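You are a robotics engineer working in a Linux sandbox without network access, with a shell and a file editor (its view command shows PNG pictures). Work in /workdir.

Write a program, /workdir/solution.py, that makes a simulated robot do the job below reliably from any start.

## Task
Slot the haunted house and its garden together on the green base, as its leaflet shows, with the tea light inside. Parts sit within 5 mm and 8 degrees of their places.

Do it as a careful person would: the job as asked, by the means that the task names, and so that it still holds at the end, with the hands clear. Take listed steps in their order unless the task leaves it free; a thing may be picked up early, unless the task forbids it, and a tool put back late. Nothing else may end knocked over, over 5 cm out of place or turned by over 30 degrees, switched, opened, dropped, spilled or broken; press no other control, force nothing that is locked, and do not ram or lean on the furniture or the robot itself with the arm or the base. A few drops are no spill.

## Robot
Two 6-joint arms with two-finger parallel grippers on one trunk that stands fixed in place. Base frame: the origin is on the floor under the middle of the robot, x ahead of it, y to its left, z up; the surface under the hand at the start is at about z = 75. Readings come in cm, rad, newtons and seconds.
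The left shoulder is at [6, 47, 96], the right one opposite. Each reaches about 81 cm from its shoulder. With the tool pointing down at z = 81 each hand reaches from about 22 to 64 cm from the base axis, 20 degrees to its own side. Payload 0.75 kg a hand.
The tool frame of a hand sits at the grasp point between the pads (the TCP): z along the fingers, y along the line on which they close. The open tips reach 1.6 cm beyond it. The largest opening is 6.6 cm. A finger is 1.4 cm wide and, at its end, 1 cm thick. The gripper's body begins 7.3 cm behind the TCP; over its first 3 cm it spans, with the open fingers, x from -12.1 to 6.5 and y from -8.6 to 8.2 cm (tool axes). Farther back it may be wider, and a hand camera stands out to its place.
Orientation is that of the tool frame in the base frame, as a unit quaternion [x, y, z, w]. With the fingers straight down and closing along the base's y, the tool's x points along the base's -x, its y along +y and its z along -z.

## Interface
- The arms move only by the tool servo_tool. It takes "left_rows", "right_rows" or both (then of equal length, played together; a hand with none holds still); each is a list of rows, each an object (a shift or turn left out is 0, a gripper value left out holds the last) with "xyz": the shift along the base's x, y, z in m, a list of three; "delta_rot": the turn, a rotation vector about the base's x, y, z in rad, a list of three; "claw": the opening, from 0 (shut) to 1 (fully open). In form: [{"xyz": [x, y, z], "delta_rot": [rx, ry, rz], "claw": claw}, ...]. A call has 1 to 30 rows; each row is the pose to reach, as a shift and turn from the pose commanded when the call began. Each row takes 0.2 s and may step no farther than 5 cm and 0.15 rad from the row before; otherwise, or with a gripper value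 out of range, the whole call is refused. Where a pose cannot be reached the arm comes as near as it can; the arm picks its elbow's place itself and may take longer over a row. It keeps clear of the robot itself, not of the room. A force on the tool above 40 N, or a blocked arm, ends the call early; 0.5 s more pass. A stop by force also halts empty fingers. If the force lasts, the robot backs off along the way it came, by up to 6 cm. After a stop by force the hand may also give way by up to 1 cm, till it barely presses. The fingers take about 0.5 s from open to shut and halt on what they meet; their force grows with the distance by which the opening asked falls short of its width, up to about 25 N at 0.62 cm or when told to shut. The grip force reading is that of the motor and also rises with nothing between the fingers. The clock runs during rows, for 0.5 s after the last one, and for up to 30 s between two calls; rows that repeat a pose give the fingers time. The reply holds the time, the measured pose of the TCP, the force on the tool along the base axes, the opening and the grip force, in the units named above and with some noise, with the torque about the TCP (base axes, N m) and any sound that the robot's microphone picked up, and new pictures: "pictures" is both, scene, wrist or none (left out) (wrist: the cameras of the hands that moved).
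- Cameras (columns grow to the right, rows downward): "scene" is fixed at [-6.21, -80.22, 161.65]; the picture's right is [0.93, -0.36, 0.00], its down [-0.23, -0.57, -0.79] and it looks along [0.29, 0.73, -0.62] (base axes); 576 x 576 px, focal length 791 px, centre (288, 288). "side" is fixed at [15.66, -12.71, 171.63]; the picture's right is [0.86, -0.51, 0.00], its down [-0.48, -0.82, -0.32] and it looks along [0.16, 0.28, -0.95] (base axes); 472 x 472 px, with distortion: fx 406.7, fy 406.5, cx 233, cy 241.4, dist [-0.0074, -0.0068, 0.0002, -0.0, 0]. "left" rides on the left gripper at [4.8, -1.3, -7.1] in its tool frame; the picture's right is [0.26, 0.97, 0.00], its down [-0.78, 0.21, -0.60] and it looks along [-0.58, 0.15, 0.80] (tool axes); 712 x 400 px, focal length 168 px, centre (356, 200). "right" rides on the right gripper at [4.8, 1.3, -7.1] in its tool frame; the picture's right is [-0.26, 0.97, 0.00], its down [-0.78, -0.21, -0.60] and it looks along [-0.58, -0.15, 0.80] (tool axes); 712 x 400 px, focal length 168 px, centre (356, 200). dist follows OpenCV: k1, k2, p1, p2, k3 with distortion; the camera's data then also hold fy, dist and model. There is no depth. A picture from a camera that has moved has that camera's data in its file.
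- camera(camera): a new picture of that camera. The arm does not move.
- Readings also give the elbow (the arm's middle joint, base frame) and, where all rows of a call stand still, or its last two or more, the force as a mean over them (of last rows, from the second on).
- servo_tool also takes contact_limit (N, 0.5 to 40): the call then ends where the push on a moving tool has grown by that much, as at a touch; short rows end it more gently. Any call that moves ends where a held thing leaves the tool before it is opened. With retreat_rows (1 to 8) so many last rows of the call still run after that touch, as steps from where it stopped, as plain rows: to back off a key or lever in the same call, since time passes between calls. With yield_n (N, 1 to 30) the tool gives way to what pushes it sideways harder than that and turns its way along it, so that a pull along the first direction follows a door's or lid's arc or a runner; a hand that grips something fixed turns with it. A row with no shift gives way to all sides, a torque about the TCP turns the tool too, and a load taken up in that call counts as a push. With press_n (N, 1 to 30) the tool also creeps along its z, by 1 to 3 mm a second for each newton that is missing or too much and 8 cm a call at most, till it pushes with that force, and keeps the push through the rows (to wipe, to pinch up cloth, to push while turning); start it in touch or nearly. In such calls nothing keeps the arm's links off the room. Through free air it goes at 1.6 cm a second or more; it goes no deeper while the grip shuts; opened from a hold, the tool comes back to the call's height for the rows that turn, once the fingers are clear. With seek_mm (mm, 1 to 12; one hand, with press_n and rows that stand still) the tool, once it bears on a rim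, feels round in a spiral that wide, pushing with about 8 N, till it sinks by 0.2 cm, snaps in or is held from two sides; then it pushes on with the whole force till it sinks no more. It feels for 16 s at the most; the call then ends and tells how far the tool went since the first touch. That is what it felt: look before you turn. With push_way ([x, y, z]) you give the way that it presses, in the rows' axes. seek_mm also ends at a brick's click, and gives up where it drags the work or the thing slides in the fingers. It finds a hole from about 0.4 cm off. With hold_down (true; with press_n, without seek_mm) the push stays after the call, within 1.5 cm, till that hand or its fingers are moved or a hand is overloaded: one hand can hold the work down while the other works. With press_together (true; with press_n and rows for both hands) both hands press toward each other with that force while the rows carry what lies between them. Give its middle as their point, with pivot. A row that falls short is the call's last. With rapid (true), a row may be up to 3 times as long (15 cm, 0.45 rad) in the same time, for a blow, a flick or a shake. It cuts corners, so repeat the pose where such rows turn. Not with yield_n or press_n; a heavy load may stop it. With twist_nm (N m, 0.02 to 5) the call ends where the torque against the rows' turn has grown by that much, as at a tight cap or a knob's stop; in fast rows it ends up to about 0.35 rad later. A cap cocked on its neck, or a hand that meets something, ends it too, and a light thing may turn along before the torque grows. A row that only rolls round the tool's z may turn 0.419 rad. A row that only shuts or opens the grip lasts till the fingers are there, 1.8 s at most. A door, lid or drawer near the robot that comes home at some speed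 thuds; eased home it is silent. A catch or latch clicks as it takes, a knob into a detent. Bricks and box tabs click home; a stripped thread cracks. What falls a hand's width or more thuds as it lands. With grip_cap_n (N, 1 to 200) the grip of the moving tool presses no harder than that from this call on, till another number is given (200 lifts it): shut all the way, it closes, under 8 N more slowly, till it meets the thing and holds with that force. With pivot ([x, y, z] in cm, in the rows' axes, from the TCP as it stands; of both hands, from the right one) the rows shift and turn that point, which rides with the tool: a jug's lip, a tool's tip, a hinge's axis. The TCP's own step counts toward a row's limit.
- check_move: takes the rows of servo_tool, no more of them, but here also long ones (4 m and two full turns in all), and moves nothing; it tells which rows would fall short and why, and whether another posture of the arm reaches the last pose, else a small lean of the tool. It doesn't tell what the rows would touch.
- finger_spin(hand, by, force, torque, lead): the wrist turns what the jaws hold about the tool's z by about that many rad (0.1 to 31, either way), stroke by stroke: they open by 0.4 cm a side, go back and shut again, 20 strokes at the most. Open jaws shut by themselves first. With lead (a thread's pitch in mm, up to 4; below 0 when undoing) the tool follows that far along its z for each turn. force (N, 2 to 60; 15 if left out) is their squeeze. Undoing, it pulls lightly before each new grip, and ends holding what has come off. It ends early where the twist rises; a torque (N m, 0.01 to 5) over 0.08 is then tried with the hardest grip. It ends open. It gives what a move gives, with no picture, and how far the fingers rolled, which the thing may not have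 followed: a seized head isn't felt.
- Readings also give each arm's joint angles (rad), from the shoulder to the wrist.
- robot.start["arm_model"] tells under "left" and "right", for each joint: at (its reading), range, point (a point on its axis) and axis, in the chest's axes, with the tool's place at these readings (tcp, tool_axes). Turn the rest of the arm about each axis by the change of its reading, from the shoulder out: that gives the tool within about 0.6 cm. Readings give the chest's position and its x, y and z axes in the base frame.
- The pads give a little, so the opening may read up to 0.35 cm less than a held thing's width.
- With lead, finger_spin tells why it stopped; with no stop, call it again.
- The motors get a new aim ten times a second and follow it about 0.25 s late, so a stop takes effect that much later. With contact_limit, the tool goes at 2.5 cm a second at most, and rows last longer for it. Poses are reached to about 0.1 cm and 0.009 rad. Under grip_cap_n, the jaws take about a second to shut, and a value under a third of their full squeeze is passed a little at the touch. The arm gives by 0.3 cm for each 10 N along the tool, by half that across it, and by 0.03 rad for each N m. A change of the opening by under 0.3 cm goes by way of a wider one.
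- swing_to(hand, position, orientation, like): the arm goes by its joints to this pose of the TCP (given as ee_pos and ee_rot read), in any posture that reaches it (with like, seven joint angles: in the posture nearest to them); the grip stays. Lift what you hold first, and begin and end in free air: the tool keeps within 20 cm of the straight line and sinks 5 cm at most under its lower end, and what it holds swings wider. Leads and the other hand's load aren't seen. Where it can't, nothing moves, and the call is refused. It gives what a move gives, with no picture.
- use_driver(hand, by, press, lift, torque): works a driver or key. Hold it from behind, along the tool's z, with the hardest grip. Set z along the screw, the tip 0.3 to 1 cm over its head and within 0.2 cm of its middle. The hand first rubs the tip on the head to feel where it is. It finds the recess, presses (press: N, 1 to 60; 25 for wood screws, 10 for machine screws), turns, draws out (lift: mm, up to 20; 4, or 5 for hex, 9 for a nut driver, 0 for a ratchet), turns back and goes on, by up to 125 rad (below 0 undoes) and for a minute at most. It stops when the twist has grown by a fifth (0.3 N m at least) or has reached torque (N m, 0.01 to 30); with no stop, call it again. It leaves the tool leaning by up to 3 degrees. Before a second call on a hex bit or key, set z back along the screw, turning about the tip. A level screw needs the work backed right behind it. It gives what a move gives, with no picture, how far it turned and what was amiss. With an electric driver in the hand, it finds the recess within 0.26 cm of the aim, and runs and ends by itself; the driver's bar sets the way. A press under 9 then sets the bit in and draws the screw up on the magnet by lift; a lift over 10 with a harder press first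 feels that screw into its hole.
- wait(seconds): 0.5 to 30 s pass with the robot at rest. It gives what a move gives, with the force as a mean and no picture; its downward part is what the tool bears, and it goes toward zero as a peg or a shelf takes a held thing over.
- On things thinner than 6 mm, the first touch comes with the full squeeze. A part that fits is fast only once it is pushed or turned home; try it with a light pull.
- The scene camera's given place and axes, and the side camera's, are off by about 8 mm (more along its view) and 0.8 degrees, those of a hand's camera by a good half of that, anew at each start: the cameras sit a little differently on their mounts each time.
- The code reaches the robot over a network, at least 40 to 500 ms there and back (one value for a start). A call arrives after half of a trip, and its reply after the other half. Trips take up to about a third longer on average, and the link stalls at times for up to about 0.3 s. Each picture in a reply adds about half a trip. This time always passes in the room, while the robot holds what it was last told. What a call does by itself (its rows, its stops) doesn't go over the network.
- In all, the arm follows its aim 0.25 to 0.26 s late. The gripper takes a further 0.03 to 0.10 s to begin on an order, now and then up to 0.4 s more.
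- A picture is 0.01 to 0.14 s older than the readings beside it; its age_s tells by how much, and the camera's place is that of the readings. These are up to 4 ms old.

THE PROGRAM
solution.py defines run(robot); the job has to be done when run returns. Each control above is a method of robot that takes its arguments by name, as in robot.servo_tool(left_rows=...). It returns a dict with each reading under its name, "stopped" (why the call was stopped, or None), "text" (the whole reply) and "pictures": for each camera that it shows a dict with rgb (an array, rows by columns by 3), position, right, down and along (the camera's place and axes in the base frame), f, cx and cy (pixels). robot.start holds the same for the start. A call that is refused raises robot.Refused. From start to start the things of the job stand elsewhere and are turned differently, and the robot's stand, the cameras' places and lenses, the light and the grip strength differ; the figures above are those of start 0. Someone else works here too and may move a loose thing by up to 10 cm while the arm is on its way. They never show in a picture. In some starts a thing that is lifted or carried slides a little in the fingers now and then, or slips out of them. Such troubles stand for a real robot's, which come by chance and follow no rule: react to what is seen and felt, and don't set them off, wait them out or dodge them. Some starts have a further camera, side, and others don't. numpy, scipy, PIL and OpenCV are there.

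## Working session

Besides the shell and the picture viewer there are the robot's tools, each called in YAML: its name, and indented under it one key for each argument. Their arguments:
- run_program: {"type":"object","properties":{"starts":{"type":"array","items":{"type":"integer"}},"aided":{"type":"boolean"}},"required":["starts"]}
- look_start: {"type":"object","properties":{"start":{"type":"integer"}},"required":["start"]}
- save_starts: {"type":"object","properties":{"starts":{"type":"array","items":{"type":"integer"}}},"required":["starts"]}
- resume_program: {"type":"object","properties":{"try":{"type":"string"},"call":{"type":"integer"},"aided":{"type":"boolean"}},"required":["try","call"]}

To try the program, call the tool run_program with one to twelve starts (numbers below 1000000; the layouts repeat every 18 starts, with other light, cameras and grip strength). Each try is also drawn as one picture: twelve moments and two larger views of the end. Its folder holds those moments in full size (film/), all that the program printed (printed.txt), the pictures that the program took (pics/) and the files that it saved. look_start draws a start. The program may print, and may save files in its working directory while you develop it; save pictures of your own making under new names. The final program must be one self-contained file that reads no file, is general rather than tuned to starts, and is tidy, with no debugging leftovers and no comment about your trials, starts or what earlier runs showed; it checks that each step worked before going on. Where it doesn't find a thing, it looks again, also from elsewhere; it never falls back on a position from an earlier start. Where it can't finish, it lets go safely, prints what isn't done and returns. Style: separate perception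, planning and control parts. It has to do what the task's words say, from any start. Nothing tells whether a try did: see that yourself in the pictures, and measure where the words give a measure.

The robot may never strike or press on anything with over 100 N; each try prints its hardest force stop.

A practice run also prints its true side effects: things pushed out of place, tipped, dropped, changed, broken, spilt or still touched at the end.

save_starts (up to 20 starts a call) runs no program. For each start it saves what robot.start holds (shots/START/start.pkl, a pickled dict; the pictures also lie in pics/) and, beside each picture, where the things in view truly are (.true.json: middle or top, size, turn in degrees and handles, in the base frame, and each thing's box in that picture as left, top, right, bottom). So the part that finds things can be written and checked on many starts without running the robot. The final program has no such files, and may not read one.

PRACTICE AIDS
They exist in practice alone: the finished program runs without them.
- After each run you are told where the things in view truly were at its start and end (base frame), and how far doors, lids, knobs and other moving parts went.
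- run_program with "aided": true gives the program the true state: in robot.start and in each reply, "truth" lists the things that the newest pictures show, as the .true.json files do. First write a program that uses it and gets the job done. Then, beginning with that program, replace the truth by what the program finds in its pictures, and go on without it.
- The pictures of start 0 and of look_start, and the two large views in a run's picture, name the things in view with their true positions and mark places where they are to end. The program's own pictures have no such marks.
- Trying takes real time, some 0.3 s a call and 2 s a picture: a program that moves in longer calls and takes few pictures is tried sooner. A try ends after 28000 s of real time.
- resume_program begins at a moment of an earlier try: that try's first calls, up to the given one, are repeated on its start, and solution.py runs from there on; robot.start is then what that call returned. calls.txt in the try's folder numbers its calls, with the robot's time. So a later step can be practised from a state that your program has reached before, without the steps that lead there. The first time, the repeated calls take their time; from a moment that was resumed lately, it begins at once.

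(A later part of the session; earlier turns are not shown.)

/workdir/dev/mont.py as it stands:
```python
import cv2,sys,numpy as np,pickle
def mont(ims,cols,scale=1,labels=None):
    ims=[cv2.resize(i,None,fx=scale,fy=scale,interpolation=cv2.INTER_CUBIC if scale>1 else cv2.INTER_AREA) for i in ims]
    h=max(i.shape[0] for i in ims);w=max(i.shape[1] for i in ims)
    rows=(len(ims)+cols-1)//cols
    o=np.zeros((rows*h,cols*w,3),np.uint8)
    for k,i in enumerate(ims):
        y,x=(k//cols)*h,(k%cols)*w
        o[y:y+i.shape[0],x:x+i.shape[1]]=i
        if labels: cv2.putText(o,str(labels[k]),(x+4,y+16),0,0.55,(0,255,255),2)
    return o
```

```bash
cd /workdir && cat dev/src/m0_geometry.py dev/src/m1_models.py
```

```text
"""Builds the haunted house kit on its green base, in the order of the leaflet.

The file has five parts: geometry, the models of kit and hands, perception, planning and control,
followed by the job that ties them together. Lengths are in cm, poses are 4 x 4 matrices and a
twist is a shift followed by a rotation vector.
"""

import copy
import itertools
from dataclasses import dataclass, field

import cv2
import numpy as np
from scipy.ndimage import gaussian_filter1d
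from scipy.spatial import ConvexHull, cKDTree
from scipy.spatial.transform import Rotation

# ==================================================================================================
# Geometry
# ==================================================================================================

UP = np.array([0.0, 0.0, 1.0])


def pose(x=0.0, y=0.0, z=0.0, yaw=0.0, pitch=0.0, roll=0.0):
    """A pose from a position and turns about z, the new y and the new x, in degrees."""
    result = np.eye(4)
    result[:3, 3] = x, y, z
    if yaw or pitch or roll:
        result[:3, :3] = Rotation.from_euler("ZYX", [yaw, pitch, roll], degrees=True).as_matrix()
    return result


def from_twist(twist):
    result = np.eye(4)
    result[:3, :3] = cv2.Rodrigues(np.array(twist[3:], float))[0]
    result[:3, 3] = twist[:3]
    return result


def to_twist(motion):
    return np.r_[motion[:3, 3], Rotation.from_matrix(motion[:3, :3]).as_rotvec()]


def inverse(frame):
    result = np.eye(4)
    result[:3, :3] = frame[:3, :3].T
    result[:3, 3] = -frame[:3, :3].T @ frame[:3, 3]
    return result


def apply(frame, points):
    return np.asarray(points) @ frame[:3, :3].T + frame[:3, 3]


def moved(frame, shift):
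    """The pose shifted along the base's axes."""
    result = frame.copy()
    result[:3, 3] += shift
    return result


def skew(vectors):
    """The matrices of the cross product with these vectors."""
    return np.cross(np.eye(3), np.asarray(vectors)[..., None, :])


def adjoint(frame):
    """Carries a twist from the frame's own axes and origin to those of its parent."""
    turn = frame[:3, :3]
    return np.block([[turn, skew(frame[:3, 3]) @ turn], [np.zeros((3, 3)), turn]])


def unit(vectors):
    return vectors / (np.linalg.norm(vectors, axis=-1, keepdims=True) + 1e-12)


def angle_between(first, second):
    """In degrees."""
    return float(np.degrees(np.arccos(np.clip(unit(first) @ unit(second), -1, 1))))


def spread(shift, turn):
    """The six deviations of a pose, from shifts in cm and turns in degrees (one or three each)."""
    return np.r_[np.broadcast_to(shift, 3), np.radians(np.broadcast_to(turn, 3))]


class Solid:
    """A rigid piece made of flat faces, each (corners, material, layer).

    Corners run counterclockwise as seen from outside. A higher layer is painted over a lower one.
    """

    def __init__(self, faces, convex=False):
        loops = [np.asarray(face[0], float) for face in faces]
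        self.convex = convex
        self.corners = np.concatenate(loops)
        self.first = np.cumsum([0] + [len(loop) for loop in loops])
        self.material = np.array([face[1] for face in faces])
        self.layer = np.array([face[2] for face in faces])
        self.centre = np.array([loop.mean(0) for loop in loops])
        self.normal = unit(np.array([np.cross(loop, np.roll(loop, -1, 0)).sum(0) for loop in loops]))
        self.offset = (self.normal * self.centre).sum(1)
        self._sample_edges(loops)

    def _sample_edges(self, loops, pitch=0.25):
        points, steps, owners = [], [], []
        for index, loop in enumerate(loops):
            for start, end in zip(loop, np.roll(loop, -1, 0)):
                count = max(1, round(np.linalg.norm(end - start) / pitch))
                points.append(start + np.outer((np.arange(count) + 0.5) / count, end - start))
                steps.append(np.tile((end - start) / count, (count, 1)))
                owners.append(np.full(count, index))
        self.edge_point, self.edge_step = np.concatenate(points), np.concatenate(steps)
        self.edge_face = np.concatenate(owners)

    def surface(self, pitch, margin=0.0):
        """Points spread over the faces, with the index of the face that shows at each."""
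        points, owners = [np.zeros((0, 3))], [np.zeros(0, int)]
        for index, normal in enumerate(self.normal):
            loop = self.corners[self.first[index]:self.first[index + 1]]
            along = unit(loop[1] - loop[0])
            axes = np.array([along, np.cross(normal, along)])
            flat = ((loop - self.centre[index]) @ axes.T).astype(np.float32)
            grid = [np.arange(np.ceil(low / pitch), high / pitch) * pitch
                    for low, high in zip(flat.min(0), flat.max(0))]
            inside = [spot for spot in itertools.product(*grid)
                      if cv2.pointPolygonTest(flat, tuple(map(float, spot)), True) >= margin]
            if inside:
                points.append(self.centre[index] + np.array(inside) @ axes)
                owners.append(np.full(len(inside), index))
        points, owners = np.concatenate(points), np.concatenate(owners)
        for index in np.flatnonzero(self.layer == DECAL_LAYER):
            loop = self.corners[self.first[index]:self.first[index + 1]]
            inward = np.cross(self.normal[index], np.roll(loop, -1, 0) - loop)
            within = (((points[:, None] - loop) * inward).sum(2) > 0).all(1)
            owners[within & (np.abs(points @ self.normal[index] - self.offset[index]) < 0.01)] = index
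        return points, owners

    def distance(self, points):
        """A lower bound of the distance to a convex solid; negative inside it."""
        return (points @ self.normal.T - self.offset).max(-1)


SIDE_LAYER, CAP_LAYER, DECAL_LAYER = range(3)


def loft(rings, material, caps=None, decals=(), frame=np.eye(4), convex=True):
    """The solid through loops of equal length that run counterclockwise about its direction."""
    rings = [apply(frame, ring) for ring in rings]
    faces = [([low[k - 1], low[k], high[k], high[k - 1]], material, SIDE_LAYER)
             for low, high in zip(rings, rings[1:]) for k in range(len(low))]
    caps = material if caps is None else caps
    faces += [(rings[0][::-1], caps, CAP_LAYER), (rings[-1], caps, CAP_LAYER)]
    faces += [(apply(frame, loop), paint, DECAL_LAYER) for loop, paint in decals]
    return Solid(faces, convex)


def level(outline, z):
    return np.c_[np.asarray(outline, float), np.full(len(outline), z)]


def rectangle(x0, x1, y0, y1):
    x0, x1 = sorted((x0, x1))
    y0, y1 = sorted((y0, y1))
    return np.array([(x0, y0), (x1, y0), (x1, y1), (x0, y1)], float)


def arc(x, y, radius, start=0.0, end=360.0, count=16):
    angles = np.radians(np.linspace(start, end, count, endpoint=end - start < 360))
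    return np.c_[x + radius * np.cos(angles), y + radius * np.sin(angles)]


def box(x0, x1, y0, y1, z0, z1, material, frame=np.eye(4)):
    return loft([level(rectangle(x0, x1, y0, y1), z) for z in (z0, z1)], material, frame=frame)


def lathe(profile, material, count=16):
    """The solid of revolution about z through (radius, height) pairs."""
    swell = 1 / np.cos(np.pi / count / 1.5)
    return loft([level(arc(0, 0, swell * radius, count=count), z) for radius, z in profile], material)


# ==================================================================================================
# Models of the kit and of the hands
# ==================================================================================================

TABLE_Z = 75.0
SIDES = ("left", "right")

# OPEN stands for whatever the models don't cover, HIDDEN for the robot's own bulk.
(OPEN, HIDDEN, FINGER, GREEN, SAND, BURNT, RECESS, WOOD, DOWEL, PURPLE, YELLOW, MOON, ORANGE, BARK,
 BLACK, GREY, WHITE, SLATE, FLAME, STEM, PAPER) = range(21)
COLOURS = np.array([
    (170, 170, 170), (50, 50, 50), (62, 60, 58), (150, 185, 95), (235, 220, 160), (75, 56, 42),
    (105, 80, 62), (240, 200, 140), (200, 165, 115), (125, 68, 140), (245, 195, 70), (235, 215, 90),
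    (230, 115, 50), (115, 72, 50), (52, 46, 48), (115, 112, 112), (245, 238, 228), (76, 68, 74),
    (245, 190, 90), (95, 125, 55), (240, 232, 222)], np.float32)

PLY = 0.3
BOARD = 1.5
TAB_DEPTH = 1.0
MOUTH = 0.57
PLATE_AXES = np.array([[0, 0, 1, 0], [1, 0, 0, 0], [0, 1, 0, 0], [0, 0, 0, 1]], float)


@dataclass
class Shape:
    """What a thing looks like and how it may be held.

    A plate stands in its own y-z plane with its shoulders at z = 0. `pinches` are the (y, z) places
    for the finger tips on its face, and `waists` the (y, z, width) places for a grip on its edges.
    `foot` is the half width and the lowest z of what goes into a slot.
    """

    solids: list
    kind: str = "fixture"
    pinches: tuple = ()
    waists: tuple = ()
    foot: tuple = (0.0, 0.0)

    def __post_init__(self):
        self.corners = np.concatenate([solid.corners for solid in self.solids])
        self.centre = (self.corners.min(0) + self.corners.max(0)) / 2
        points = np.concatenate([solid.edge_point for solid in self.solids] +
                                [solid.surface(0.5)[0] for solid in self.solids] + [self.corners])
        self.points = points[np.unique(np.round(points / 0.3), axis=0, return_index=True)[1]]


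def mirrored(*pieces):
    """The whole outline from the pieces of its right half, which run from bottom to top."""
    half = np.concatenate([np.asarray(piece, float).reshape(-1, 2) for piece in pieces])
    return np.r_[half, (half * [-1, 1])[::-1][half[::-1, 0] > 1e-6]]


def tab(half_width, middle=0.0):
    """The outline of a chamfered tab; of one in the middle, only the right half."""
    right = np.array([(half_width - 0.15, -TAB_DEPTH), (half_width, -0.75), (half_width, 0)])
    return np.r_[right[::-1] * [-1, 1], right] + [middle, 0] if middle else right


def window(middle, half_width, bottom, top):
    return np.r_[[(middle - half_width, bottom), (middle + half_width, bottom)],
                 arc(middle, top - half_width, half_width, 0, 180, 7)]


def plywood(outline, paint, decals=(), frame=np.eye(4)):
    """A plate cut from plywood, painted alike on both faces and burnt at the edges."""
    both = [(level(loop, PLY / 2), colour) for loop, colour in decals]
    both += [(level(loop, -PLY / 2)[::-1], colour) for loop, colour in decals]
    return loft([level(outline, z) for z in (-PLY / 2, PLY / 2)], BURNT, paint, both,
                frame @ PLATE_AXES, convex=False)


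def plate(outline, paint, decals, pinches, waists):
    lowest = outline[:, 1].min()
    foot = np.abs(outline[outline[:, 1] < lowest + 0.5, 0]).max(), lowest
    return Shape([plywood(outline, paint, decals)], "plate", pinches, waists, foot)


def plates():
    """The flat parts of the kit."""
    gable = [(5.2, 0), (5.2, 6.2), (4.42, 6.83), (4.19, 6.3), (4.19, 3.1), (3.81, 3.1), (3.81, 6.3),
             (3.58, 6.85), (3.58, 7.51), (0, 10.4)]
    gable_pinches = ((0, 8.2), (1.6, 7.2), (-1.6, 7.2))
    pickets = [[(y + 0.35, 2.1), (y + 0.35, 2.55), (y, 3.0), (y - 0.35, 2.55), (y - 0.35, 2.1)]
               for y in (3.85, 2.75, 1.65, 0.55)]
    both = (-1, 1)
    return {
        "rear wall": plate(
            mirrored(tab(2.2), gable), PURPLE,
            [(window(1.72 * s, 0.82, 2.58, 5.4), YELLOW) for s in both],
            gable_pinches, ((0, -0.55, 4.4),)),
        "door wall": plate(
            mirrored(tab(0.8, 2.4), gable), PURPLE,
            [(window(2.52 * s, 0.62, 2.16, 4.62), YELLOW) for s in both] +
            [(window(0, 1.12, 0.04, 4.05), ORANGE), (arc(0, 7.0, 1.12), YELLOW)],
            gable_pinches, ((2.4, -0.55, 1.6), (-2.4, -0.55, 1.6))),
        "side wall": plate(
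            mirrored([(2.78, 0), (3.01, 0.55), (3.01, 3.1), (3.39, 3.1), (3.39, 0.55), (3.62, 0),
                      (4.4, 0), (4.4, 6.6)]), PURPLE,
            [(window(1.1 * s, 0.68, 2.17, 5.05), YELLOW) for s in both], ((0, 4.7),), ()),
        "fence": plate(
            mirrored(tab(2.8), [(4.2, 0)], *pickets), WHITE,
            [(rectangle(1.1 * k - 0.2, 1.1 * k + 0.2, 0.75, 1.6), OPEN) for k in range(-3, 4)],
            ((0, 1.2),), ((0, -0.5, 5.6),)),
        "moon": plate(
            mirrored(tab(1.0), [(1.5, 0), (0.38, 0.8)], arc(0, 8.8, 2.31, -80.5, 90, 14)), MOON,
            [(mirrored([(1.48, 0), (0.38, 0.8)]), BLACK), (rectangle(-0.38, 0.38, 0.8, 6.5), BLACK)],
            ((0, 8.6),), ((0, 8.8, 4.6),)),
        "forked tree": plate(
            mirrored(tab(1.2), [(1.7, 0), (0.85, 0.8), (0.78, 4.5), (1.95, 6.35), (3.05, 7.25),
                                (2.8, 7.6), (2.1, 7.0), (2.03, 8.25), (2.8, 9.25), (2.55, 9.5),
                                (1.97, 8.95), (1.87, 9.8), (1.32, 9.8), (1.6, 7.0), (0.4, 5.2),
                                (0.19, 4.8), (0.19, 2.2)]), BARK, [],
            ((0, 3.4), (1.75, 6.3), (-1.75, 6.3)), ((0, 3.5, 1.6),)),
        "tall tree": plate(
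            mirrored([(0.19, 2.2), (0.19, 0.55), (0.42, 0), (1.7, 0), (0.85, 0.85), (0.75, 5.6),
                      (2.45, 6.7), (2.9, 8.8), (2.38, 8.92), (2.03, 7.05), (0.65, 6.15),
                      (0.15, 10.8)]), BARK, [], ((0, 7.4), (0, 8.4)), ((0, 4.6, 1.55),)),
        "ghost": plate(
            mirrored(tab(1.4), [(2.0, 0), (1.6, 2.22), (2.2, 3.2)], arc(0, 4.2, 1.41, -23, 90, 7)),
            WHITE, [(arc(0, 3.5, 0.3, count=8), BLACK)] +
            [(arc(0.5 * s, 4.45, 0.24, count=8), BLACK) for s in both], ((0, 3.6),), ((0, 4.2, 2.8),)),
        "gate": plate(
            mirrored(tab(1.64), [(2.2, 0)], arc(0, 2.4, 2.21, 0, 90, 7)), ORANGE,
            [(rectangle(0.7 * k - 0.14, 0.7 * k + 0.14, 0.6, top), BLACK)
             for k, top in zip(range(-2, 3), (3.15, 3.65, 3.8, 3.65, 3.15))],
            ((0, 2.9),), ((0, 2.0, 4.4),)),
        "gravestone": plate(
            mirrored(tab(0.8), [(1.4, 0)], arc(0, 2.4, 1.41, 0, 90, 6)), GREY,
            [(rectangle(-0.15, 0.15, 1.15, 3.0), BLACK), (rectangle(-0.7, 0.7, 2.15, 2.45), BLACK)],
            ((0, 2.0),), ((0, 2.0, 2.8),)),
        "bat": plate(
            mirrored([(0.19, 0.78), (0.19, 0.35), (0.38, 0), (0.62, 0), (0.68, 1.3), (1.3, 1.68),
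                      (1.9, 1.45), (2.25, 2.0), (2.9, 2.02), (2.45, 3.27), (1.5, 3.0), (0.6, 2.48),
                      (0.5, 3.2), (0.2, 2.8)]), BLACK, [],
            ((0, 2.05), (1.25, 1.6), (-1.25, 1.6)), ((0, 0.6, 1.3),)),
    }


RIDGE = 0.386
CREST = 1.8
EAVES = 4.89


def roof():
    """Two slabs, a keel under the ridge and a notched crest. The origin is under the ridge."""
    slabs = [loft([level([(0, 0), (6.05, -EAVES), (6.24, -4.656), (0, RIDGE)], z) for z in (-4.6, 4.6)],
                  SLATE, BURNT, frame=pose(yaw=yaw) @ PLATE_AXES) for yaw in (0, 180)]
    keel = loft([level(rectangle(-x, x, -0.85, 0.85), z) for x, z in ((2.4, -1.75), (2.95, -0.7))], DOWEL)
    crest = plywood(mirrored([(3.2, -0.15), (3.2, CREST), (0.42, CREST), (0.19, CREST - 0.55),
                              (0.19, CREST - 1.0)]), ORANGE, frame=pose(z=RIDGE, yaw=90))
    return Shape(slabs + [keel, crest], "roof", foot=(0.0, -EAVES))


def tea_light():
    return Shape([lathe([(1.9, 0), (1.9, 1.8)], WHITE, 24),
                  lathe([(0.25, 2.1), (0.42, 2.7), (0.3, 3.3), (0.06, 4.0)], FLAME, 8)], "light")


PEG = 0.8
PUMPKIN_WAIST = 1.05


def pumpkin():
    """The origin is where the peg leaves the body."""
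    return Shape([lathe([(0.5, 0), (1.15, 0.3), (1.38, 0.95), (1.32, 1.5), (1.02, 2.05)], ORANGE),
                  lathe([(0.16, -PEG), (0.29, -0.6), (0.29, 0.02)], DOWEL, 8),
                  lathe([(0.2, 2.03), (0.17, 2.8)], STEM, 8)], "pumpkin", foot=(0.29, -PEG))


def board(half_x, half_y, paint, sides, decals):
    """A slab with its origin in the middle of its top."""
    outline = rectangle(-half_x, half_x, -half_y, half_y)
    return Shape([loft([level(outline, z) for z in (-BOARD, 0)], sides, paint,
                       [(level(loop, 0), colour) for loop, colour in decals])])


def slot_marks(slots, width):
    """The dark openings of slots, each given as (x, y, half the length of the tab that it takes)."""
    lip = width / 2 - 0.12
    return [(rectangle(x - width / 2, x + width / 2, y - half - lip, y + half + lip), BURNT)
            for x, y, half in slots]


SLOTS = {
    "base": ((6.4, -10.3, 1.0), (6.2, 0, 2.2), (4.3, 10, 1.2), (1.0, -10.3, 1.4), (-0.2, 2.4, 0.8),
             (-0.2, -2.4, 0.8), (-2.8, 10, 0.8), (-7.4, 7.8, 2.8), (-7.4, -7.8, 2.8), (-7.4, 0, 1.64)),
    "wall rack": ((10.5, 0, 2.2), (6.3, 2.4, 0.8), (6.3, -2.4, 0.8), (2.1, 0, 4.4), (-2.1, 0, 4.4),
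                  (-6.3, 0, 2.8), (-10.5, 0, 2.8)),
    "garden rack": ((8.8, 0, 1.0), (4.6, 4.2, 1.2), (4.6, -4.4, 1.7), (0.4, 4.2, 1.64), (0.4, -4.0, 1.4),
                    (-3.8, 4.2, 0.8), (-3.8, -3.8, 0.68)),
}
HOLES = {"base": ((-3.9, 4.2), (-3.9, -5.2)), "wall rack": (), "garden rack": ((-8.6, 3.0), (-8.6, -3.0))}
RECESS_DEPTH = 0.4
LEAFLET_LEAN = 31.0


def fixtures():
    holes = {name: [(arc(x, y, 0.46 if name == "base" else 0.34, count=10), BURNT) for x, y in spots]
             for name, spots in HOLES.items()}
    path = [([(-8.95, -1.9), (-0.33, -0.97), (-0.33, 0.97), (-8.95, 1.9)], SAND)]
    recess = [(arc(3, 0, 2.03, count=24), RECESS)]
    return {
        "base": board(8.97, 13.47, GREEN, BURNT,
                      path + recess + holes["base"] + slot_marks(SLOTS["base"], MOUTH)),
        "wall rack": board(12.55, 6.0, WOOD, DOWEL, slot_marks(SLOTS["wall rack"], 0.36)),
        "garden rack": board(10.8, 8.0, WOOD, DOWEL,
                             holes["garden rack"] + slot_marks(SLOTS["garden rack"], 0.36)),
        "leaflet": Shape([box(0, 0.3, -21, 21, 0, 28.6, PAPER, pose(pitch=LEAFLET_LEAN))]),
    }


def kit():
    """The shape of every thing by its name."""
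    shapes = {**fixtures(), **plates(), "roof": roof(), "tea light": tea_light(), "pumpkin": pumpkin()}
    for name in ("side wall", "fence", "pumpkin"):
        shapes["first " + name] = shapes["second " + name] = shapes.pop(name)
    return shapes


SHAPES = kit()

# The rack in which each plate comes, and its place there.
RACKED = {
    "rear wall": ("wall rack", pose(10.5, 0)),
    "door wall": ("wall rack", pose(6.3, 0)),
    "first side wall": ("wall rack", pose(2.1, 0, -TAB_DEPTH)),
    "second side wall": ("wall rack", pose(-2.1, 0, -TAB_DEPTH)),
    "first fence": ("wall rack", pose(-6.3, 0)),
    "second fence": ("wall rack", pose(-10.5, 0)),
    "moon": ("garden rack", pose(8.8, 0)),
    "forked tree": ("garden rack", pose(4.6, 4.2)),
    "tall tree": ("garden rack", pose(4.6, -4.4, -TAB_DEPTH)),
    "gate": ("garden rack", pose(0.4, 4.2)),
    "ghost": ("garden rack", pose(0.4, -4.0)),
    "gravestone": ("garden rack", pose(-3.8, 4.2)),
    "bat": ("garden rack", pose(-3.8, -3.8, -0.9)),
}

# The steps of the leaflet: each part with its place on the base, whose x points to its rear.
STEPS = {
    "tea light": pose(3, 0, -RECESS_DEPTH),
    "door wall": pose(-0.2, 0),
    "rear wall": pose(6.2, 0),
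    "first side wall": pose(3, -4, yaw=90),
    "second side wall": pose(3, 4, yaw=90),
    "roof": pose(3, 0, 10.4),
    "bat": pose(3, 0, 10.4 + RIDGE + CREST - 1.78),
    "forked tree": pose(4.3, 10),
    "tall tree": pose(4.3, 10, yaw=90),
    "gravestone": pose(-2.8, 10),
    "ghost": pose(1.0, -10.3),
    "moon": pose(6.4, -10.3),
    "gate": pose(-7.4, 0),
    "first fence": pose(-7.4, -7.8),
    "second fence": pose(-7.4, 7.8),
    "first pumpkin": pose(-3.9, 4.2),
    "second pumpkin": pose(-3.9, -5.2),
}

# The hand, in its tool frame. A finger is given by rows of z, its two x and its inner and outer y.
MAX_GAP = 6.6
TIP = np.array([0.47, 0.0, 1.5])
FINGER_TIP = ((-2.0, -1.4, 1.8, 0.0, 1.5), (1.5, 0.0, 1.0, 0.0, 0.25))
FINGER_ROOT = ((-7.3, -2.4, 2.6, 0.2, 2.9), (-5.5, -2.8, 3.3, 0.1, 2.75), (-2.0, -1.45, 1.85, 0.0, 1.6))


def finger(rows, sign, material):
    return loft([level(rectangle(x0, x1, sign * y0, sign * y1), z) for z, x0, x1, y0, y1 in rows], material)


FINGERS = {sign: (finger(FINGER_TIP, sign, FINGER), finger(FINGER_ROOT, sign, HIDDEN)) for sign in (-1, 1)}
PALM = (box(-3.6, 3.6, -8.4, 8.4, -10.9, -7.3, HIDDEN),
        box(-12.1, -3.6, -4.5, 4.5, -15.0, -9.5, HIDDEN),
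        box(-3.6, 3.6, -3.6, 3.6, -23.0, -10.9, HIDDEN))
CAMERA_HOUSING = {"left": box(3.0, 6.5, -3.2, 0.2, -9.8, -6.9, HIDDEN),
                  "right": box(3.0, 6.5, -0.2, 3.2, -9.8, -6.9, HIDDEN)}
CAMERA_MOUNT = {"left": from_twist([4.8, -1.3, -7.1, -0.5440, -0.4188, 1.2640]),
                "right": from_twist([4.8, 1.3, -7.1, -0.4489, -0.5823, 1.7595])}
FOREARM = box(-3.5, 3.5, -3.5, 3.5, -3.0, 33.0, HIDDEN)
STAND = box(-20.0, 17.0, -62.0, 62.0, 60.0, 83.0, HIDDEN)


def finger_solids(gap):
    """The pieces of both fingers with their poses in the tool frame."""
    return [(solid, pose(y=sign * gap / 2)) for sign in (-1, 1) for solid in FINGERS[sign]]


class Chain:
    """The kinematics of one arm, whose last three axes meet in the wrist."""

    JOINTS = [0, 1, 3, 4, 5, 6]

    def __init__(self, model, chest):
        self.home = np.array(model["at"])[self.JOINTS]
        self.limits = np.array(model["range"])[self.JOINTS]
        self.point = np.array(model["point"])[self.JOINTS] + chest
        self.axis = unit(np.array(model["axis"])[self.JOINTS])
        self.tool = pose(*(np.array(model["tcp"]) + chest))
        self.tool[:3, :3] = Rotation.from_matrix(np.array(model["tool_axes"]).T).as_matrix()
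        self.shoulder, self.elbow, self.wrist = self.point[[1, 2, 4]]

    def links(self, joints):
        """How far each link has moved from its pose in the model."""
        motion, result = np.eye(4), []
        for axis, point, angle in zip(self.axis, self.point, joints - self.home):
            turn = from_twist(np.r_[0, 0, 0, axis * angle])
            turn[:3, 3] = point - turn[:3, :3] @ point
            motion = motion @ turn
            result.append(motion)
        return result

    def forward(self, joints):
        return self.links(joints)[-1] @ self.tool

    def twists(self, joints):
        """The twist of the tool, about the base's origin, for a turn of each joint."""
        links = np.array(self.links(joints))
        axes = np.einsum("jab,jb->ja", links[:, :3, :3], self.axis)
        points = np.einsum("jab,jb->ja", links[:, :3, :3], self.point) + links[:, :3, 3]
        return np.r_[np.cross(points, axes).T, axes.T]

    def forearm(self, joints):
        """A frame at the elbow whose z points to the wrist."""
        along = unit(self.wrist - self.elbow)
        frame = pose(*self.elbow)
        frame[:3, :3] = np.c_[self.axis[2], np.cross(along, self.axis[2]), along]
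        return self.links(joints)[2] @ frame

    def _turn_onto(self, joint, start, end):
        axis = self.axis[joint]
        return np.arctan2(axis @ skew(start) @ end, start @ end - (axis @ start) * (axis @ end))

    def _turn(self, joint, angle):
        return cv2.Rodrigues(self.axis[joint] * angle)[0]

    def _wrapped(self, joint, change):
        return (self.home[joint] + change + np.pi) % (2 * np.pi) - np.pi

    def solve(self, tool):
        """The joints for a tool pose, elbow up and wrist bent down; None where it is too far."""
        motion = tool @ inverse(self.tool)
        reach = apply(motion, self.wrist) - self.shoulder
        upper, lower = self.elbow - self.shoulder, self.wrist - self.elbow
        cosine = (reach @ reach - upper @ upper - lower @ lower) / (
            2 * np.linalg.norm(upper) * np.linalg.norm(lower))
        if abs(cosine) >= 1:
            return None
        waist = self._turn_onto(0, skew(self.axis[1]) @ UP, reach)
        elbow = np.arccos(cosine) - self._turn_onto(2, upper, lower)
        turn = self._turn(0, waist)
        lift = self._turn_onto(1, upper + self._turn(2, elbow) @ lower, turn.T @ reach)
        rest = (turn @ self._turn(1, lift) @ self._turn(2, elbow)).T @ motion[:3, :3]
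        aim = rest @ self.axis[5]
        pitch = np.arccos(np.clip(aim @ self.axis[3], -1, 1)) - self.home[4]
        roll = self._turn_onto(3, self._turn(4, pitch) @ self.axis[5], aim)
        rest = (self._turn(3, roll) @ self._turn(4, pitch)).T @ rest
        spin = self._turn_onto(5, self.axis[4], rest @ self.axis[4])
        changes = waist, lift, elbow, roll, pitch, spin
        return np.array([self._wrapped(joint, change) for joint, change in enumerate(changes)])
```

```bash
cd /workdir && cat dev/src/m2_perception.py dev/eng.py dev/t4.py dev/lib0.py
```

```text
# ==================================================================================================
# Perception
# ==================================================================================================

JOINT_OFFSET = np.radians([0.6, 0.6, 0.6, 1.6, 1.6, 4.5])
JOINT_DRIFT = 0.0015
MOUNT_ERROR = spread(0.3, 0.4)
ON_TABLE = spread((0.5, 0.5, 0.02), (0.05, 0.05, 3))
IN_SLOT = spread((0.02, 0.05, 0.04), (0.5, 1.2, 0.5))
NEAR = 0.4


def eye(side):
    return side + " eye"


def tone(rgb):
    """Log brightness and two log colour ratios."""
    logs = np.log(np.maximum(rgb, 0) + 12)
    return np.stack([logs.mean(-1), logs[..., 0] - logs[..., 1], logs[..., 2] - logs[..., 1]], -1)


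def shaded(materials, rise):
    """The colours of materials on faces whose normals have this upward part."""
    return COLOURS[materials] * (0.74 + 0.26 * np.maximum(rise, -0.5))[..., None]


class View:
    """The picture of one hand's camera with the readings that belong to it."""

    def __init__(self, side, picture, joints, gaps):
        self.side, self.joints, self.gaps = side, dict(joints), dict(gaps)
        self.rgb = picture["rgb"].astype(np.float32)
        self.focal = float(picture["f"])
        self.middle = np.array([picture["cx"], picture["cy"]]) - 0.5
        self.size = np.array(self.rgb.shape[1::-1])

    def project(self, points):
        return points[..., :2] / np.maximum(points[..., 2:], NEAR) * self.focal + self.middle

    def holds(self, pixels, margin=0):
        return ((pixels >= margin) & (pixels <= self.size - 1 - margin)).all(-1)

    def sample(self, pixels):
        pixels = pixels.astype(np.float32)
        return cv2.remap(self.rgb, pixels[..., 0], pixels[..., 1], cv2.INTER_LINEAR,
                         borderMode=cv2.BORDER_REPLICATE)


class World:
    """A Kalman filter over the poses of all things, the arms' joint errors and the camera mounts.

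    Each thing has a pose in its parent: the table (None), another thing or a hand.
    """

    def __init__(self, chains):
        self.chains = chains
        self.joints, self.gaps, self.seen_at = {}, {}, {}
        self.parent, self.local = {}, {}
        self.offset = {side: np.zeros(6) for side in SIDES}
        self.drift = {side: np.zeros(6) for side in SIDES}
        names = [*SIDES, *(side + " drift" for side in SIDES), *map(eye, SIDES), *SHAPES]
        self.index = {name: slice(6 * k, 6 * k + 6) for k, name in enumerate(names)}
        self.cov = np.zeros((6 * len(names), 6 * len(names)))
        for side in SIDES:
            self.loosen(side, JOINT_OFFSET)
            self.loosen(side + " drift", np.full(6, JOINT_DRIFT))
            self.put(eye(side), side, CAMERA_MOUNT[side], MOUNT_ERROR)

    def copy(self):
        twin = copy.copy(self)
        for name in ("parent", "local", "offset", "drift", "cov"):
            setattr(twin, name, getattr(self, name).copy())
        return twin

    def adopt(self, twin):
        self.__dict__.update(twin.__dict__)

    def read(self, reply):
        for side in SIDES:
            self.joints[side] = np.array(reply[side + "_joint angles"])[Chain.JOINTS]
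            self.gaps[side] = reply[side + "_finger_gap"]

    def things(self):
        return [name for name in SHAPES if name in self.local]

    def put(self, name, parent, local, doubt, about=np.eye(4)):
        """Sets a pose afresh, with deviations along the axes of the frame `about` in the thing."""
        self.parent[name], self.local[name] = parent, local
        self.cov[self.index[name], :] = self.cov[:, self.index[name]] = 0
        self.loosen(name, doubt, about)

    def loosen(self, name, doubt, about=np.eye(4)):
        carry = adjoint(about)
        self.cov[self.index[name], self.index[name]] += carry @ np.diag(doubt ** 2) @ carry.T

    def forget(self, name):
        self.local.pop(name, None)
        self.parent.pop(name, None)

    def age(self):
        """Lets the part of the joint errors that depends on posture fade with the arms' travel."""
        for side in SIDES:
            travel = np.abs(self.joints[side] - self.seen_at.get(side, self.joints[side]))
            keep = np.exp(-travel.max() / 0.4) * np.where(travel > 0, 0.93, 0.99)
            rows = self.index[side + " drift"]
            self.drift[side] = self.drift[side] * keep
            self.cov[rows, :] *= keep[:, None]
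            self.cov[:, rows] *= keep
            self.loosen(side + " drift", JOINT_DRIFT * np.sqrt(1 - keep ** 2))
            self.seen_at[side] = self.joints[side]

    def error(self, side):
        """What has to be added to an arm's joint readings."""
        return self.offset[side] + self.drift[side]

    def true_joints(self, side, view=None):
        return (view or self).joints[side] + self.error(side)

    def frame(self, name, view=None):
        """The pose in the base frame, now or at the time of a view."""
        if name is None:
            return np.eye(4)
        if name in SIDES:
            return self.chains[name].forward(self.true_joints(name, view))
        return self.frame(self.parent[name], view) @ self.local[name]

    def within(self, name, other, view=None):
        return inverse(self.frame(other, view)) @ self.frame(name, view)

    def _twist_rows(self, name, view):
        rows = np.zeros((6, len(self.cov)))
        while name is not None and name not in SIDES:
            rows[:, self.index[name]] = adjoint(self.frame(name, view))
            name = self.parent[name]
        if name is not None:
            twists = self.chains[name].twists(self.true_joints(name, view))
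            rows[:, self.index[name]] = rows[:, self.index[name + " drift"]] = twists
        return rows

    def relative_rows(self, name, other, view=None):
        """How the state moves a thing, in its own frame, as seen from another."""
        rows = self._twist_rows(name, view) - self._twist_rows(other, view)
        return adjoint(inverse(self.frame(name, view))) @ rows

    def nudge(self, change):
        for side in SIDES:
            self.offset[side] = self.offset[side] + change[self.index[side]]
            self.drift[side] = self.drift[side] + change[self.index[side + " drift"]]
        for name in self.local:
            self.local[name] = self.local[name] @ from_twist(change[self.index[name]])

    def absorb(self, rows, twist, information):
        """Takes in a fitted relative twist, which already honours the prior, and its information."""
        gain = self.cov @ rows.T
        prior = rows @ gain + 1e-12 * np.eye(6)
        self.nudge(gain @ np.linalg.solve(prior, twist))
        self.cov = self.cov - gain @ np.linalg.solve(np.eye(6) + information @ prior, information) @ gain.T
        self.cov = (self.cov + self.cov.T) / 2

    def solids(self, name, view=None):
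        """The solids of a thing or of a hand's fingers, with their poses in its frame."""
        if name in SIDES:
            return finger_solids((view or self).gaps[name])
        return [(solid, np.eye(4)) for solid in SHAPES[name].solids]

    def scene(self, view):
        """All that the camera of a view may see, as (name, solid, pose in the base frame)."""
        items = []
        for name in [*self.things(), *SIDES]:
            frame = self.frame(name, view)
            items += [(name, solid, frame @ local) for solid, local in self.solids(name, view)]
        for side in SIDES:
            if side != view.side:
                frame = self.frame(side, view)
                items += [(side, solid, frame) for solid in (*PALM, CAMERA_HOUSING[side])]
                items.append((side, FOREARM, self.chains[side].forearm(self.true_joints(side, view))))
        return items


def clipped(loop):
    """The part of a polygon, in a camera's frame, that lies in front of the camera."""
    kept = []
    for start, end in zip(np.roll(loop, 1, 0), loop):
        if (start[2] > NEAR) != (end[2] > NEAR):
            kept.append(start + (end - start) * (NEAR - start[2]) / (end[2] - start[2]))
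        if end[2] > NEAR:
            kept.append(end)
    return np.array(kept)


def render(view, camera, items, pixels, fineness=3):
    """For each pixel: the index of the item that shows there (or -1), its material and its rise."""
    item_at, material = np.full(len(pixels), -1), np.full(len(pixels), OPEN)
    rise, depth = np.ones(len(pixels)), np.full(len(pixels), np.inf)
    rays = np.c_[(pixels - view.middle) / view.focal, np.ones(len(pixels))]
    to_camera = inverse(camera)
    for index, (_, solid, frame) in enumerate(items):
        relative = to_camera @ frame
        corners = apply(relative, solid.corners)
        if corners[:, 2].max() <= NEAR:
            continue
        whole, flat = corners[:, 2].min() > NEAR, view.project(corners)
        chosen = np.arange(len(pixels))
        if whole:
            (left, top), (right, bottom) = flat.min(0), flat.max(0)
            chosen = np.flatnonzero((pixels[:, 0] >= left) & (pixels[:, 0] <= right) &
                                    (pixels[:, 1] >= top) & (pixels[:, 1] <= bottom))
        if not len(chosen):
            continue
        origin = pixels[chosen].min(0) - 1
        cells = np.round((pixels[chosen] - origin) * fineness).astype(int)
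        canvas = np.zeros(cells.max(0)[::-1] + 2, np.uint8)
        lens = inverse(relative)[:3, 3]
        height = solid.normal @ lens - solid.offset
        order = np.lexsort((-np.linalg.norm(solid.centre - lens, axis=1) * (solid.layer == SIDE_LAYER),
                            solid.layer))
        for face in order[height[order] > 0]:
            span = slice(solid.first[face], solid.first[face + 1])
            loop = flat[span] if whole else clipped(corners[span])
            if len(loop):
                loop = loop if whole else view.project(loop)
                cv2.fillPoly(canvas, [np.round((loop - origin) * fineness * 8).astype(np.int32)],
                             int(face) + 1, shift=3)
        faces = canvas[cells[:, 1], cells[:, 0]].astype(int) - 1
        chosen, faces = chosen[faces >= 0], faces[faces >= 0]
        slope = -((solid.normal @ relative[:3, :3].T)[faces] * rays[chosen]).sum(1)
        distance = np.clip(height[faces] / np.maximum(slope, 1e-6), corners[:, 2].min(), corners[:, 2].max())
        nearer = distance < depth[chosen]
        chosen, faces = chosen[nearer], faces[nearer]
        depth[chosen], item_at[chosen], material[chosen] = distance[nearer], index, solid.material[faces]
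        rise[chosen] = (solid.normal @ frame[2, :3])[faces]
    return item_at, material, rise


@dataclass
class Edges:
    """Points on the visible edges of one thing, and the colours expected on their two sides."""

    pixel: np.ndarray
    normal: np.ndarray
    rows: np.ndarray
    weight: np.ndarray
    colour: np.ndarray
    known: np.ndarray


PROBES = np.array([-1.9, -1.1, -0.4, 0.4, 1.1, 1.9])


def visible_edges(world, view, name):
    """Where the model expects clear edges of a thing; `rows` tells how its twist shifts each."""
    items, camera = world.scene(view), world.frame(eye(view.side), view)
    to_camera, pieces = inverse(camera), []
    for index, (owner, solid, frame) in enumerate(items):
        if owner == name and solid.material[0] != HIDDEN:
            relative = to_camera @ frame
            facing = solid.normal @ inverse(relative)[:3, 3] > solid.offset
            chosen = facing[solid.edge_face] & (solid.material[solid.edge_face] != OPEN)
            pieces.append(np.c_[apply(relative, solid.edge_point[chosen]),
                                solid.edge_step[chosen] @ relative[:3, :3].T,
                                solid.material[solid.edge_face[chosen]], np.full(chosen.sum(), index)])
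    table = np.concatenate(pieces)
    table = table[(table[:, 2] > 1.5) & view.holds(view.project(table[:, :3]), 5)]
    point, step, (own_material, own_item) = table[:, :3], table[:, 3:6], table[:, 6:].T
    pixel = view.project(point)
    run = view.project(point + step / 2) - view.project(point - step / 2)
    normal = unit(np.c_[-run[:, 1], run[:, 0]])
    probes = pixel[:, None] + PROBES[:, None] * normal[:, None]
    item, material, rise = (found.reshape(-1, len(PROBES))
                            for found in render(view, camera, items, probes.reshape(-1, 2)))
    material = np.where(material == PAPER, OPEN, material) if name != "leaflet" else material
    colour = shaded(material, rise)
    steps = np.linalg.norm(np.diff(colour, axis=1), axis=2)
    good = ((item[:, 2] == own_item) & (material[:, 2] == own_material) & (material != HIDDEN).all(1) &
            (material[:, 2] != material[:, 3]) & (steps[:, 2] > 22) &
            (steps[:, 2] > 1.2 * np.maximum(steps[:, 1], steps[:, 3])))
    pull = np.c_[normal * view.focal, -(normal * (pixel - view.middle)).sum(1)] / point[:, 2:]
    to_thing = inverse(world.frame(name, view)) @ camera
    pull = pull @ to_thing[:3, :3].T
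    rows = np.c_[pull, np.cross(apply(to_thing, point), pull)]
    weight = np.minimum(np.linalg.norm(run, axis=1) / 3, 2) * np.clip(steps[:, 2] / 80, 0.3, 1)
    blend = np.array([[0.2, 0.5, 0.3, 0, 0, 0], [0, 0, 0, 0.3, 0.5, 0.2]])
    known = (material != OPEN) @ blend.T > 0.75
    return Edges(pixel[good], normal[good], rows[good], weight[good], (blend @ colour)[good], known[good])


TONE_ERROR = np.array([0.42, 0.17, 0.19])
STEP_ERROR = np.array([0.42, 0.17, 0.2])


def edge_candidates(view, edges, reach, most=4):
    """The offsets along each normal at which the picture has an edge, and how well each fits."""
    offsets = np.arange(-2 * reach - 5, 2 * reach + 6) / 2
    line = edges.pixel[:, None] + offsets[:, None] * edges.normal[:, None]
    along = (edges.normal[:, ::-1] * [1, -1])[:, None]
    profile = sum(view.sample(line + shift * along) for shift in (-0.8, 0, 0.8)) / 3
    slope = 2 * np.linalg.norm(gaussian_filter1d(profile, 1.2, axis=1, order=1), axis=2)
    before, at, after = slope[:, 3:-5], slope[:, 4:-4], slope[:, 5:-3]
    tones = tone(gaussian_filter1d(profile, 0.8, axis=1))
    misfit = np.stack([tones[:, 1:-7], tones[:, 7:-1]], 2) - tone(edges.colour)[:, None]
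    cost = (((misfit / TONE_ERROR) ** 2).sum(3) * edges.known[:, None]).sum(2) / 2
    step_cost = (((misfit[:, :, 0] - misfit[:, :, 1]) / STEP_ERROR) ** 2).sum(2)
    cost += np.where(edges.known.all(1)[:, None], step_cost / 2, cost + 0.5)
    brightness = (profile[:, 4:-4].mean(2) + 40) / 140
    fit = np.exp(-cost / 2) * np.clip((at / brightness - 5) / 14, 0, 1) * ((at > before) & (at >= after))
    place = offsets[4:-4] + 0.25 * (before - after) / np.minimum(before - 2 * at + after, -1e-6)
    best = np.argsort(-fit, axis=1)[:, :most]
    return np.take_along_axis(place, best, 1), np.take_along_axis(fit, best, 1)


EDGE_NOISE = 0.55
CLUTTER = 0.06
INDEPENDENT_EDGES = 45
MODEL_ERROR = np.diag(spread(0.012, 0.05) ** 2)


def fit_twist(edges, places, fits, prior, start, explore):
    """The twist that lays the edges on most of their candidates, by soft matching.

    `places` count from the twist zero. With `explore`, it sets out from many draws of the prior.
    Returns the twist, its information, how well each edge is matched and the log likelihood.
    """
    rows, weight = edges.rows, edges.weight * min(1.0, INDEPENDENT_EDGES / edges.weight.sum())
    squares = (rows[:, :, None] * rows[:, None]).reshape(len(rows), 36)
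    stiffness = np.linalg.inv(prior)
    twists, widths = start[None], [1.0, 0.7, EDGE_NOISE, EDGE_NOISE, EDGE_NOISE]
    if explore:
        draws = np.random.default_rng(0).standard_normal((explore, 6)) @ np.linalg.cholesky(prior).T
        twists, widths = np.r_[twists, draws], [3.0, 2.2, 1.5] + widths
    for width in widths:
        pull = fits * np.exp(-0.5 * ((places - (twists @ rows.T)[..., None]) / width) ** 2)
        total = pull.sum(2) + CLUTTER
        match = 1 - CLUTTER / total
        likelihood = np.log(total / CLUTTER) @ weight - 0.5 * ((twists @ stiffness) * twists).sum(1)
        if width < 2 and len(twists) > 12:
            best = np.argsort(-likelihood)[:max(12, len(twists) // 2)]
            twists, pull, total, match, likelihood = (
                array[best] for array in (twists, pull, total, match, likelihood))
        information = ((match * weight) @ squares).reshape(-1, 6, 6) / width ** 2
        demand = ((pull * places).sum(2) / total * weight) @ rows / width ** 2
        twists = np.linalg.solve(information + stiffness, demand[..., None])[..., 0]
    best = likelihood.argmax()
    return twists[best], information[best], match[best], likelihood[best]


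@dataclass
class Sighting:
    """How many edges of a thing a view should show, and which share of them it does."""

    amount: float = 0.0
    share: float = 0.0

    def __bool__(self):
        return bool(self.amount >= 6 and self.share >= 0.42 + 1.2 / self.amount)


def track(world, view, name):
    """Fits a thing's edges to a view; where they fit, the world learns from it."""
    rows = world.relative_rows(name, eye(view.side), view)
    prior = rows @ world.cov @ rows.T + 1e-12 * np.eye(6)
    gain = world.cov @ rows.T @ np.linalg.inv(prior)
    twist, trial, sighting = np.zeros(6), world, Sighting()
    for attempt in range(5):
        edges = visible_edges(trial, view, name)
        if edges.weight.sum() < 4:
            return Sighting(edges.weight.sum())
        doubt = np.percentile(np.sqrt(((edges.rows @ prior) * edges.rows).sum(1)), 80)
        reach = int(np.clip(2.5 * doubt / (1 + attempt) + 2, 3, 22))
        places, fits = edge_candidates(view, edges, reach)
        explore = int(min(25 * doubt, 120)) if doubt > 0.8 and attempt < 2 else 0
        fitted, information, match, _ = fit_twist(
            edges, places + (edges.rows @ twist)[:, None], fits, prior, twist, explore)
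        shift, twist = np.abs(edges.rows @ (fitted - twist)).mean(), fitted
        sighting = Sighting(edges.weight.sum(), match @ edges.weight / edges.weight.sum())
        if shift < 0.45:
            break
        trial = world.copy()
        trial.nudge(gain @ twist)
    if sighting:
        world.absorb(rows, twist, information @ np.linalg.inv(np.eye(6) + MODEL_ERROR @ information))
    return sighting
"""import helper: builds the modules into one namespace"""
import glob,os,sys,pickle,time,json
_d=os.path.dirname(os.path.abspath(__file__))
for _f in sorted(glob.glob(_d+'/src/m*.py')): exec(compile(open(_f).read(),_f,'exec'))
sys.path.insert(0,_d)
from mont import mont
np.set_printoptions(precision=2,suppress=True,linewidth=200)
def overlay(world,view,names,scale=2,crop=None,wire=True):
    im=cv2.resize(np.ascontiguousarray(view.rgb[...,::-1]).astype(np.uint8),None,fx=scale,fy=scale,interpolation=cv2.INTER_CUBIC)
    for n in names:
        if n not in world.local and n not in SIDES: continue
        e=visible_edges(world,view,n)
        if not len(e.pixel): continue
        pl,ft=edge_candidates(view,e,3);m=(ft*np.exp(-.5*(pl/.55)**2)).sum(1);m=m/(m+CLUTTER)
        for p,k in zip(e.pixel,m):
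            c=(0,255,0) if k>.6 else (0,255,255) if k>.3 else (0,0,255)
            x,y=((p+.5)*scale-.5);cv2.circle(im,(int(round(x*4)),int(round(y*4))),4 if scale>2 else 2,c,-1,shift=2)
    if crop: im=im[crop[1]*scale:crop[3]*scale,crop[0]*scale:crop[2]*scale]
    return np.ascontiguousarray(im)
def synth(world,view):
    px=np.stack(np.meshgrid(np.arange(712),np.arange(400)),-1).reshape(-1,2).astype(float)
    i,m,r=render(view,world.frame(eye(view.side),view),world.scene(view),px,1)
    return shaded(m,r).reshape(400,712,3)[...,::-1].astype(np.uint8)
def world6(log):
    w=World({s:Chain(log[0]['arm_model'][s],np.array([0,0,96.])) for s in SIDES});w.read(log[0])
    w.offset={'left': np.array([-0.0068, -0.0053, 0.0074, 0.0222, -0.01, -0.0952]), 'right': np.array([-0.007, 0.0088, -0.0125, -0.0005, 0.0246, 0.0586])}
    for s,m in (('left',((-.56,.04,.01),(.3,-.35,.02))),('right',((-.27,.21,.34),(.31,-.49,0)))):
        T=CAMERA_MOUNT[s].copy();T[:3,3]+=m[0];T[:3,:3]=Rotation.from_rotvec(np.radians(m[1])).as_matrix()@T[:3,:3]
        w.put(eye(s),s,T,spread(.1,.2));w.cov[w.index[s],w.index[s]]=np.eye(6)*.004**2
    w.put('base',None,pose(28.4,16.5,76.5),spread((.05,.05,.02),(.05,.05,.3)))
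    w.put('wall rack',None,pose(32,39.5,76.5),spread((.05,.05,.02),(.05,.05,.1)))
    w.put('garden rack',None,pose(34.6,-9,76.5),spread((.05,.05,.02),(.05,.05,.1)))
    for n,(r,T) in RACKED.items(): w.put(n,r,T,IN_SLOT)
    w.put('roof',None,pose(43.8,20.3,75+EAVES),ON_TABLE)
    w.put('tea light',None,pose(44,6.7,75),ON_TABLE)
    w.put('first pumpkin',None,pose(34.2,-20.6,75+PEG),spread(.2,3))
    w.put('leaflet',None,pose(50,14,75),spread((1,1,.05),(.1,1,2)))
    return w
import sys;sys.path.insert(0,'dev')
t0=__import__('time').time()
from eng import *
print('import',time.time()-t0)
log=pickle.load(open('runs/006_start6/log.pkl','rb'))
w=world6(log)
q=w.joints['left']+[.1,.2,-.3,.2,-.1,1];print(q,w.chains['left'].solve(w.chains['left'].forward(q))-q)
ims=[]
for i,s in((4,'left'),(29,'right')):
    w.read(log[i-1]);v=View(s,log[i-1]['pictures'][s],w.joints,w.gaps)
    t=time.time();a=synth(w,v);print(time.time()-t)
    t=time.time();ims+=[overlay(w,v,w.things()+[s],1),a];print(time.time()-t)
cv2.imwrite('dev/a.png',mont(ims,2,1.3))
import numpy as np, pickle, os, time
from scipy.spatial.transform import Rotation as Rot
np.set_printoptions(precision=3,suppress=True,linewidth=200)
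DOWN=np.array([[-1.,0,0],[0,1,0],[0,0,-1]])
def rz(d): return Rot.from_euler('z',d,degrees=True).as_matrix()
def ry(d): return Rot.from_euler('y',d,degrees=True).as_matrix()
def rx(d): return Rot.from_euler('x',d,degrees=True).as_matrix()
LOG=[]
class Arm:
    def __init__(s,robot,side):
        s.r=robot;s.side=side;s.last=robot.start
        s.p=np.array(robot.start[side+'_ee_pos']);s.R=Rot.from_quat(robot.start[side+'_ee_rot']).as_matrix()
    def meas(s): return np.array(s.last[s.side+'_ee_pos']),Rot.from_quat(s.last[s.side+'_ee_rot']).as_matrix()
    def go(s,p=None,R=None,claw=None,step=3.,hold=0,pictures='none',tag='',**kw):
        p=s.p if p is None else np.array(p,float);R=s.R if R is None else R
        while True:
            d=p-s.p;w=Rot.from_matrix(R@s.R.T).as_rotvec()
            n=max(1,int(np.ceil(max(np.linalg.norm(d)/step,np.linalg.norm(w)/.14))))
            m=min(n,30-hold)
            rows=[dict(xyz=list(d*(k+1)/n/100),delta_rot=list(w*(k+1)/n)) for k in range(m)]
            if m==n: rows+= [dict(rows[-1]) for _ in range(hold)]
            if claw is not None:
                for r in rows: r['claw']=claw
            a=dict(kw);a[s.side+'_rows']=rows
            if pictures!='none' and m==n:a['pictures']=pictures
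            o=s.r.servo_tool(**a);s.last=o
            s.p=s.p+d*m/n;s.R=Rot.from_rotvec(w*m/n).as_matrix()@s.R
            o['cmd']=(s.side,s.p.copy(),s.R.copy());o['tag']=tag;LOG.append(o)
            mp,mR=s.meas()
            print(len(LOG),tag,s.side,'t',o['time_s'],'cmd',s.p,'err',mp-s.p,np.degrees(Rot.from_matrix(mR@s.R.T).as_rotvec()),'F',o[s.side+'_wrist_force'],'gap',o[s.side+'_finger_gap'],o[s.side+'_gripper_force'],o['stopped'] or '')
            if o['stopped'] or m==n: return o
    def shot(s,cam=None,tag=''):
        o=s.r.camera(camera=cam or s.side);o['tag']=tag;o['cmd']=(s.side,s.p.copy(),s.R.copy());LOG.append(o);return o
def dump(name='log.pkl'):
    pickle.dump([dict(o) for o in LOG],open(name,'wb'))
J6=[0,1,3,4,5,6]
class Kin:
    def __init__(s,m,chest):
        s.at=np.array(m['at'])[J6];s.pt=np.array(m['point'])[J6]+chest;s.ax=np.array(m['axis'])[J6];s.ax/=np.linalg.norm(s.ax,axis=1)[:,None]
        s.p0=np.array(m['tcp'])+chest;s.R0=Rot.from_matrix(np.array(m['tool_axes']).T).as_matrix();s.rng=np.array(m['range'])[J6]
    def fk(s,q,jac=False):
        R=np.eye(3);t=np.zeros(3);A=[];P=[]
        for j in range(6):
            A.append(R@s.ax[j]);P.append(R@s.pt[j]+t)
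            Rj=Rot.from_rotvec(s.ax[j]*(q[j]-s.at[j])).as_matrix();t=t+R@(s.pt[j]-Rj@s.pt[j]);R=R@Rj
        p=R@s.p0+t;Rt=R@s.R0
        if jac:
            A=np.array(A);return p,Rt,np.r_[np.cross(A,p-np.array(P)).T,A.T]
        return p,Rt
    def ik(s,p,R,q):
        q=np.array(q,float)
        for _ in range(60):
            pp,RR,J=s.fk(q,True);e=np.r_[p-pp,20*Rot.from_matrix(R@RR.T).as_rotvec()];J[3:]*=20
            d=np.linalg.solve(J.T@J+.05*np.eye(6),J.T@e);q+=d*min(1,.3/max(abs(d).max(),1e-9))
            if np.linalg.norm(e)<1e-4:break
        return q
def joints(o,side): return np.array(o[side+'_joint angles'])[J6]
```

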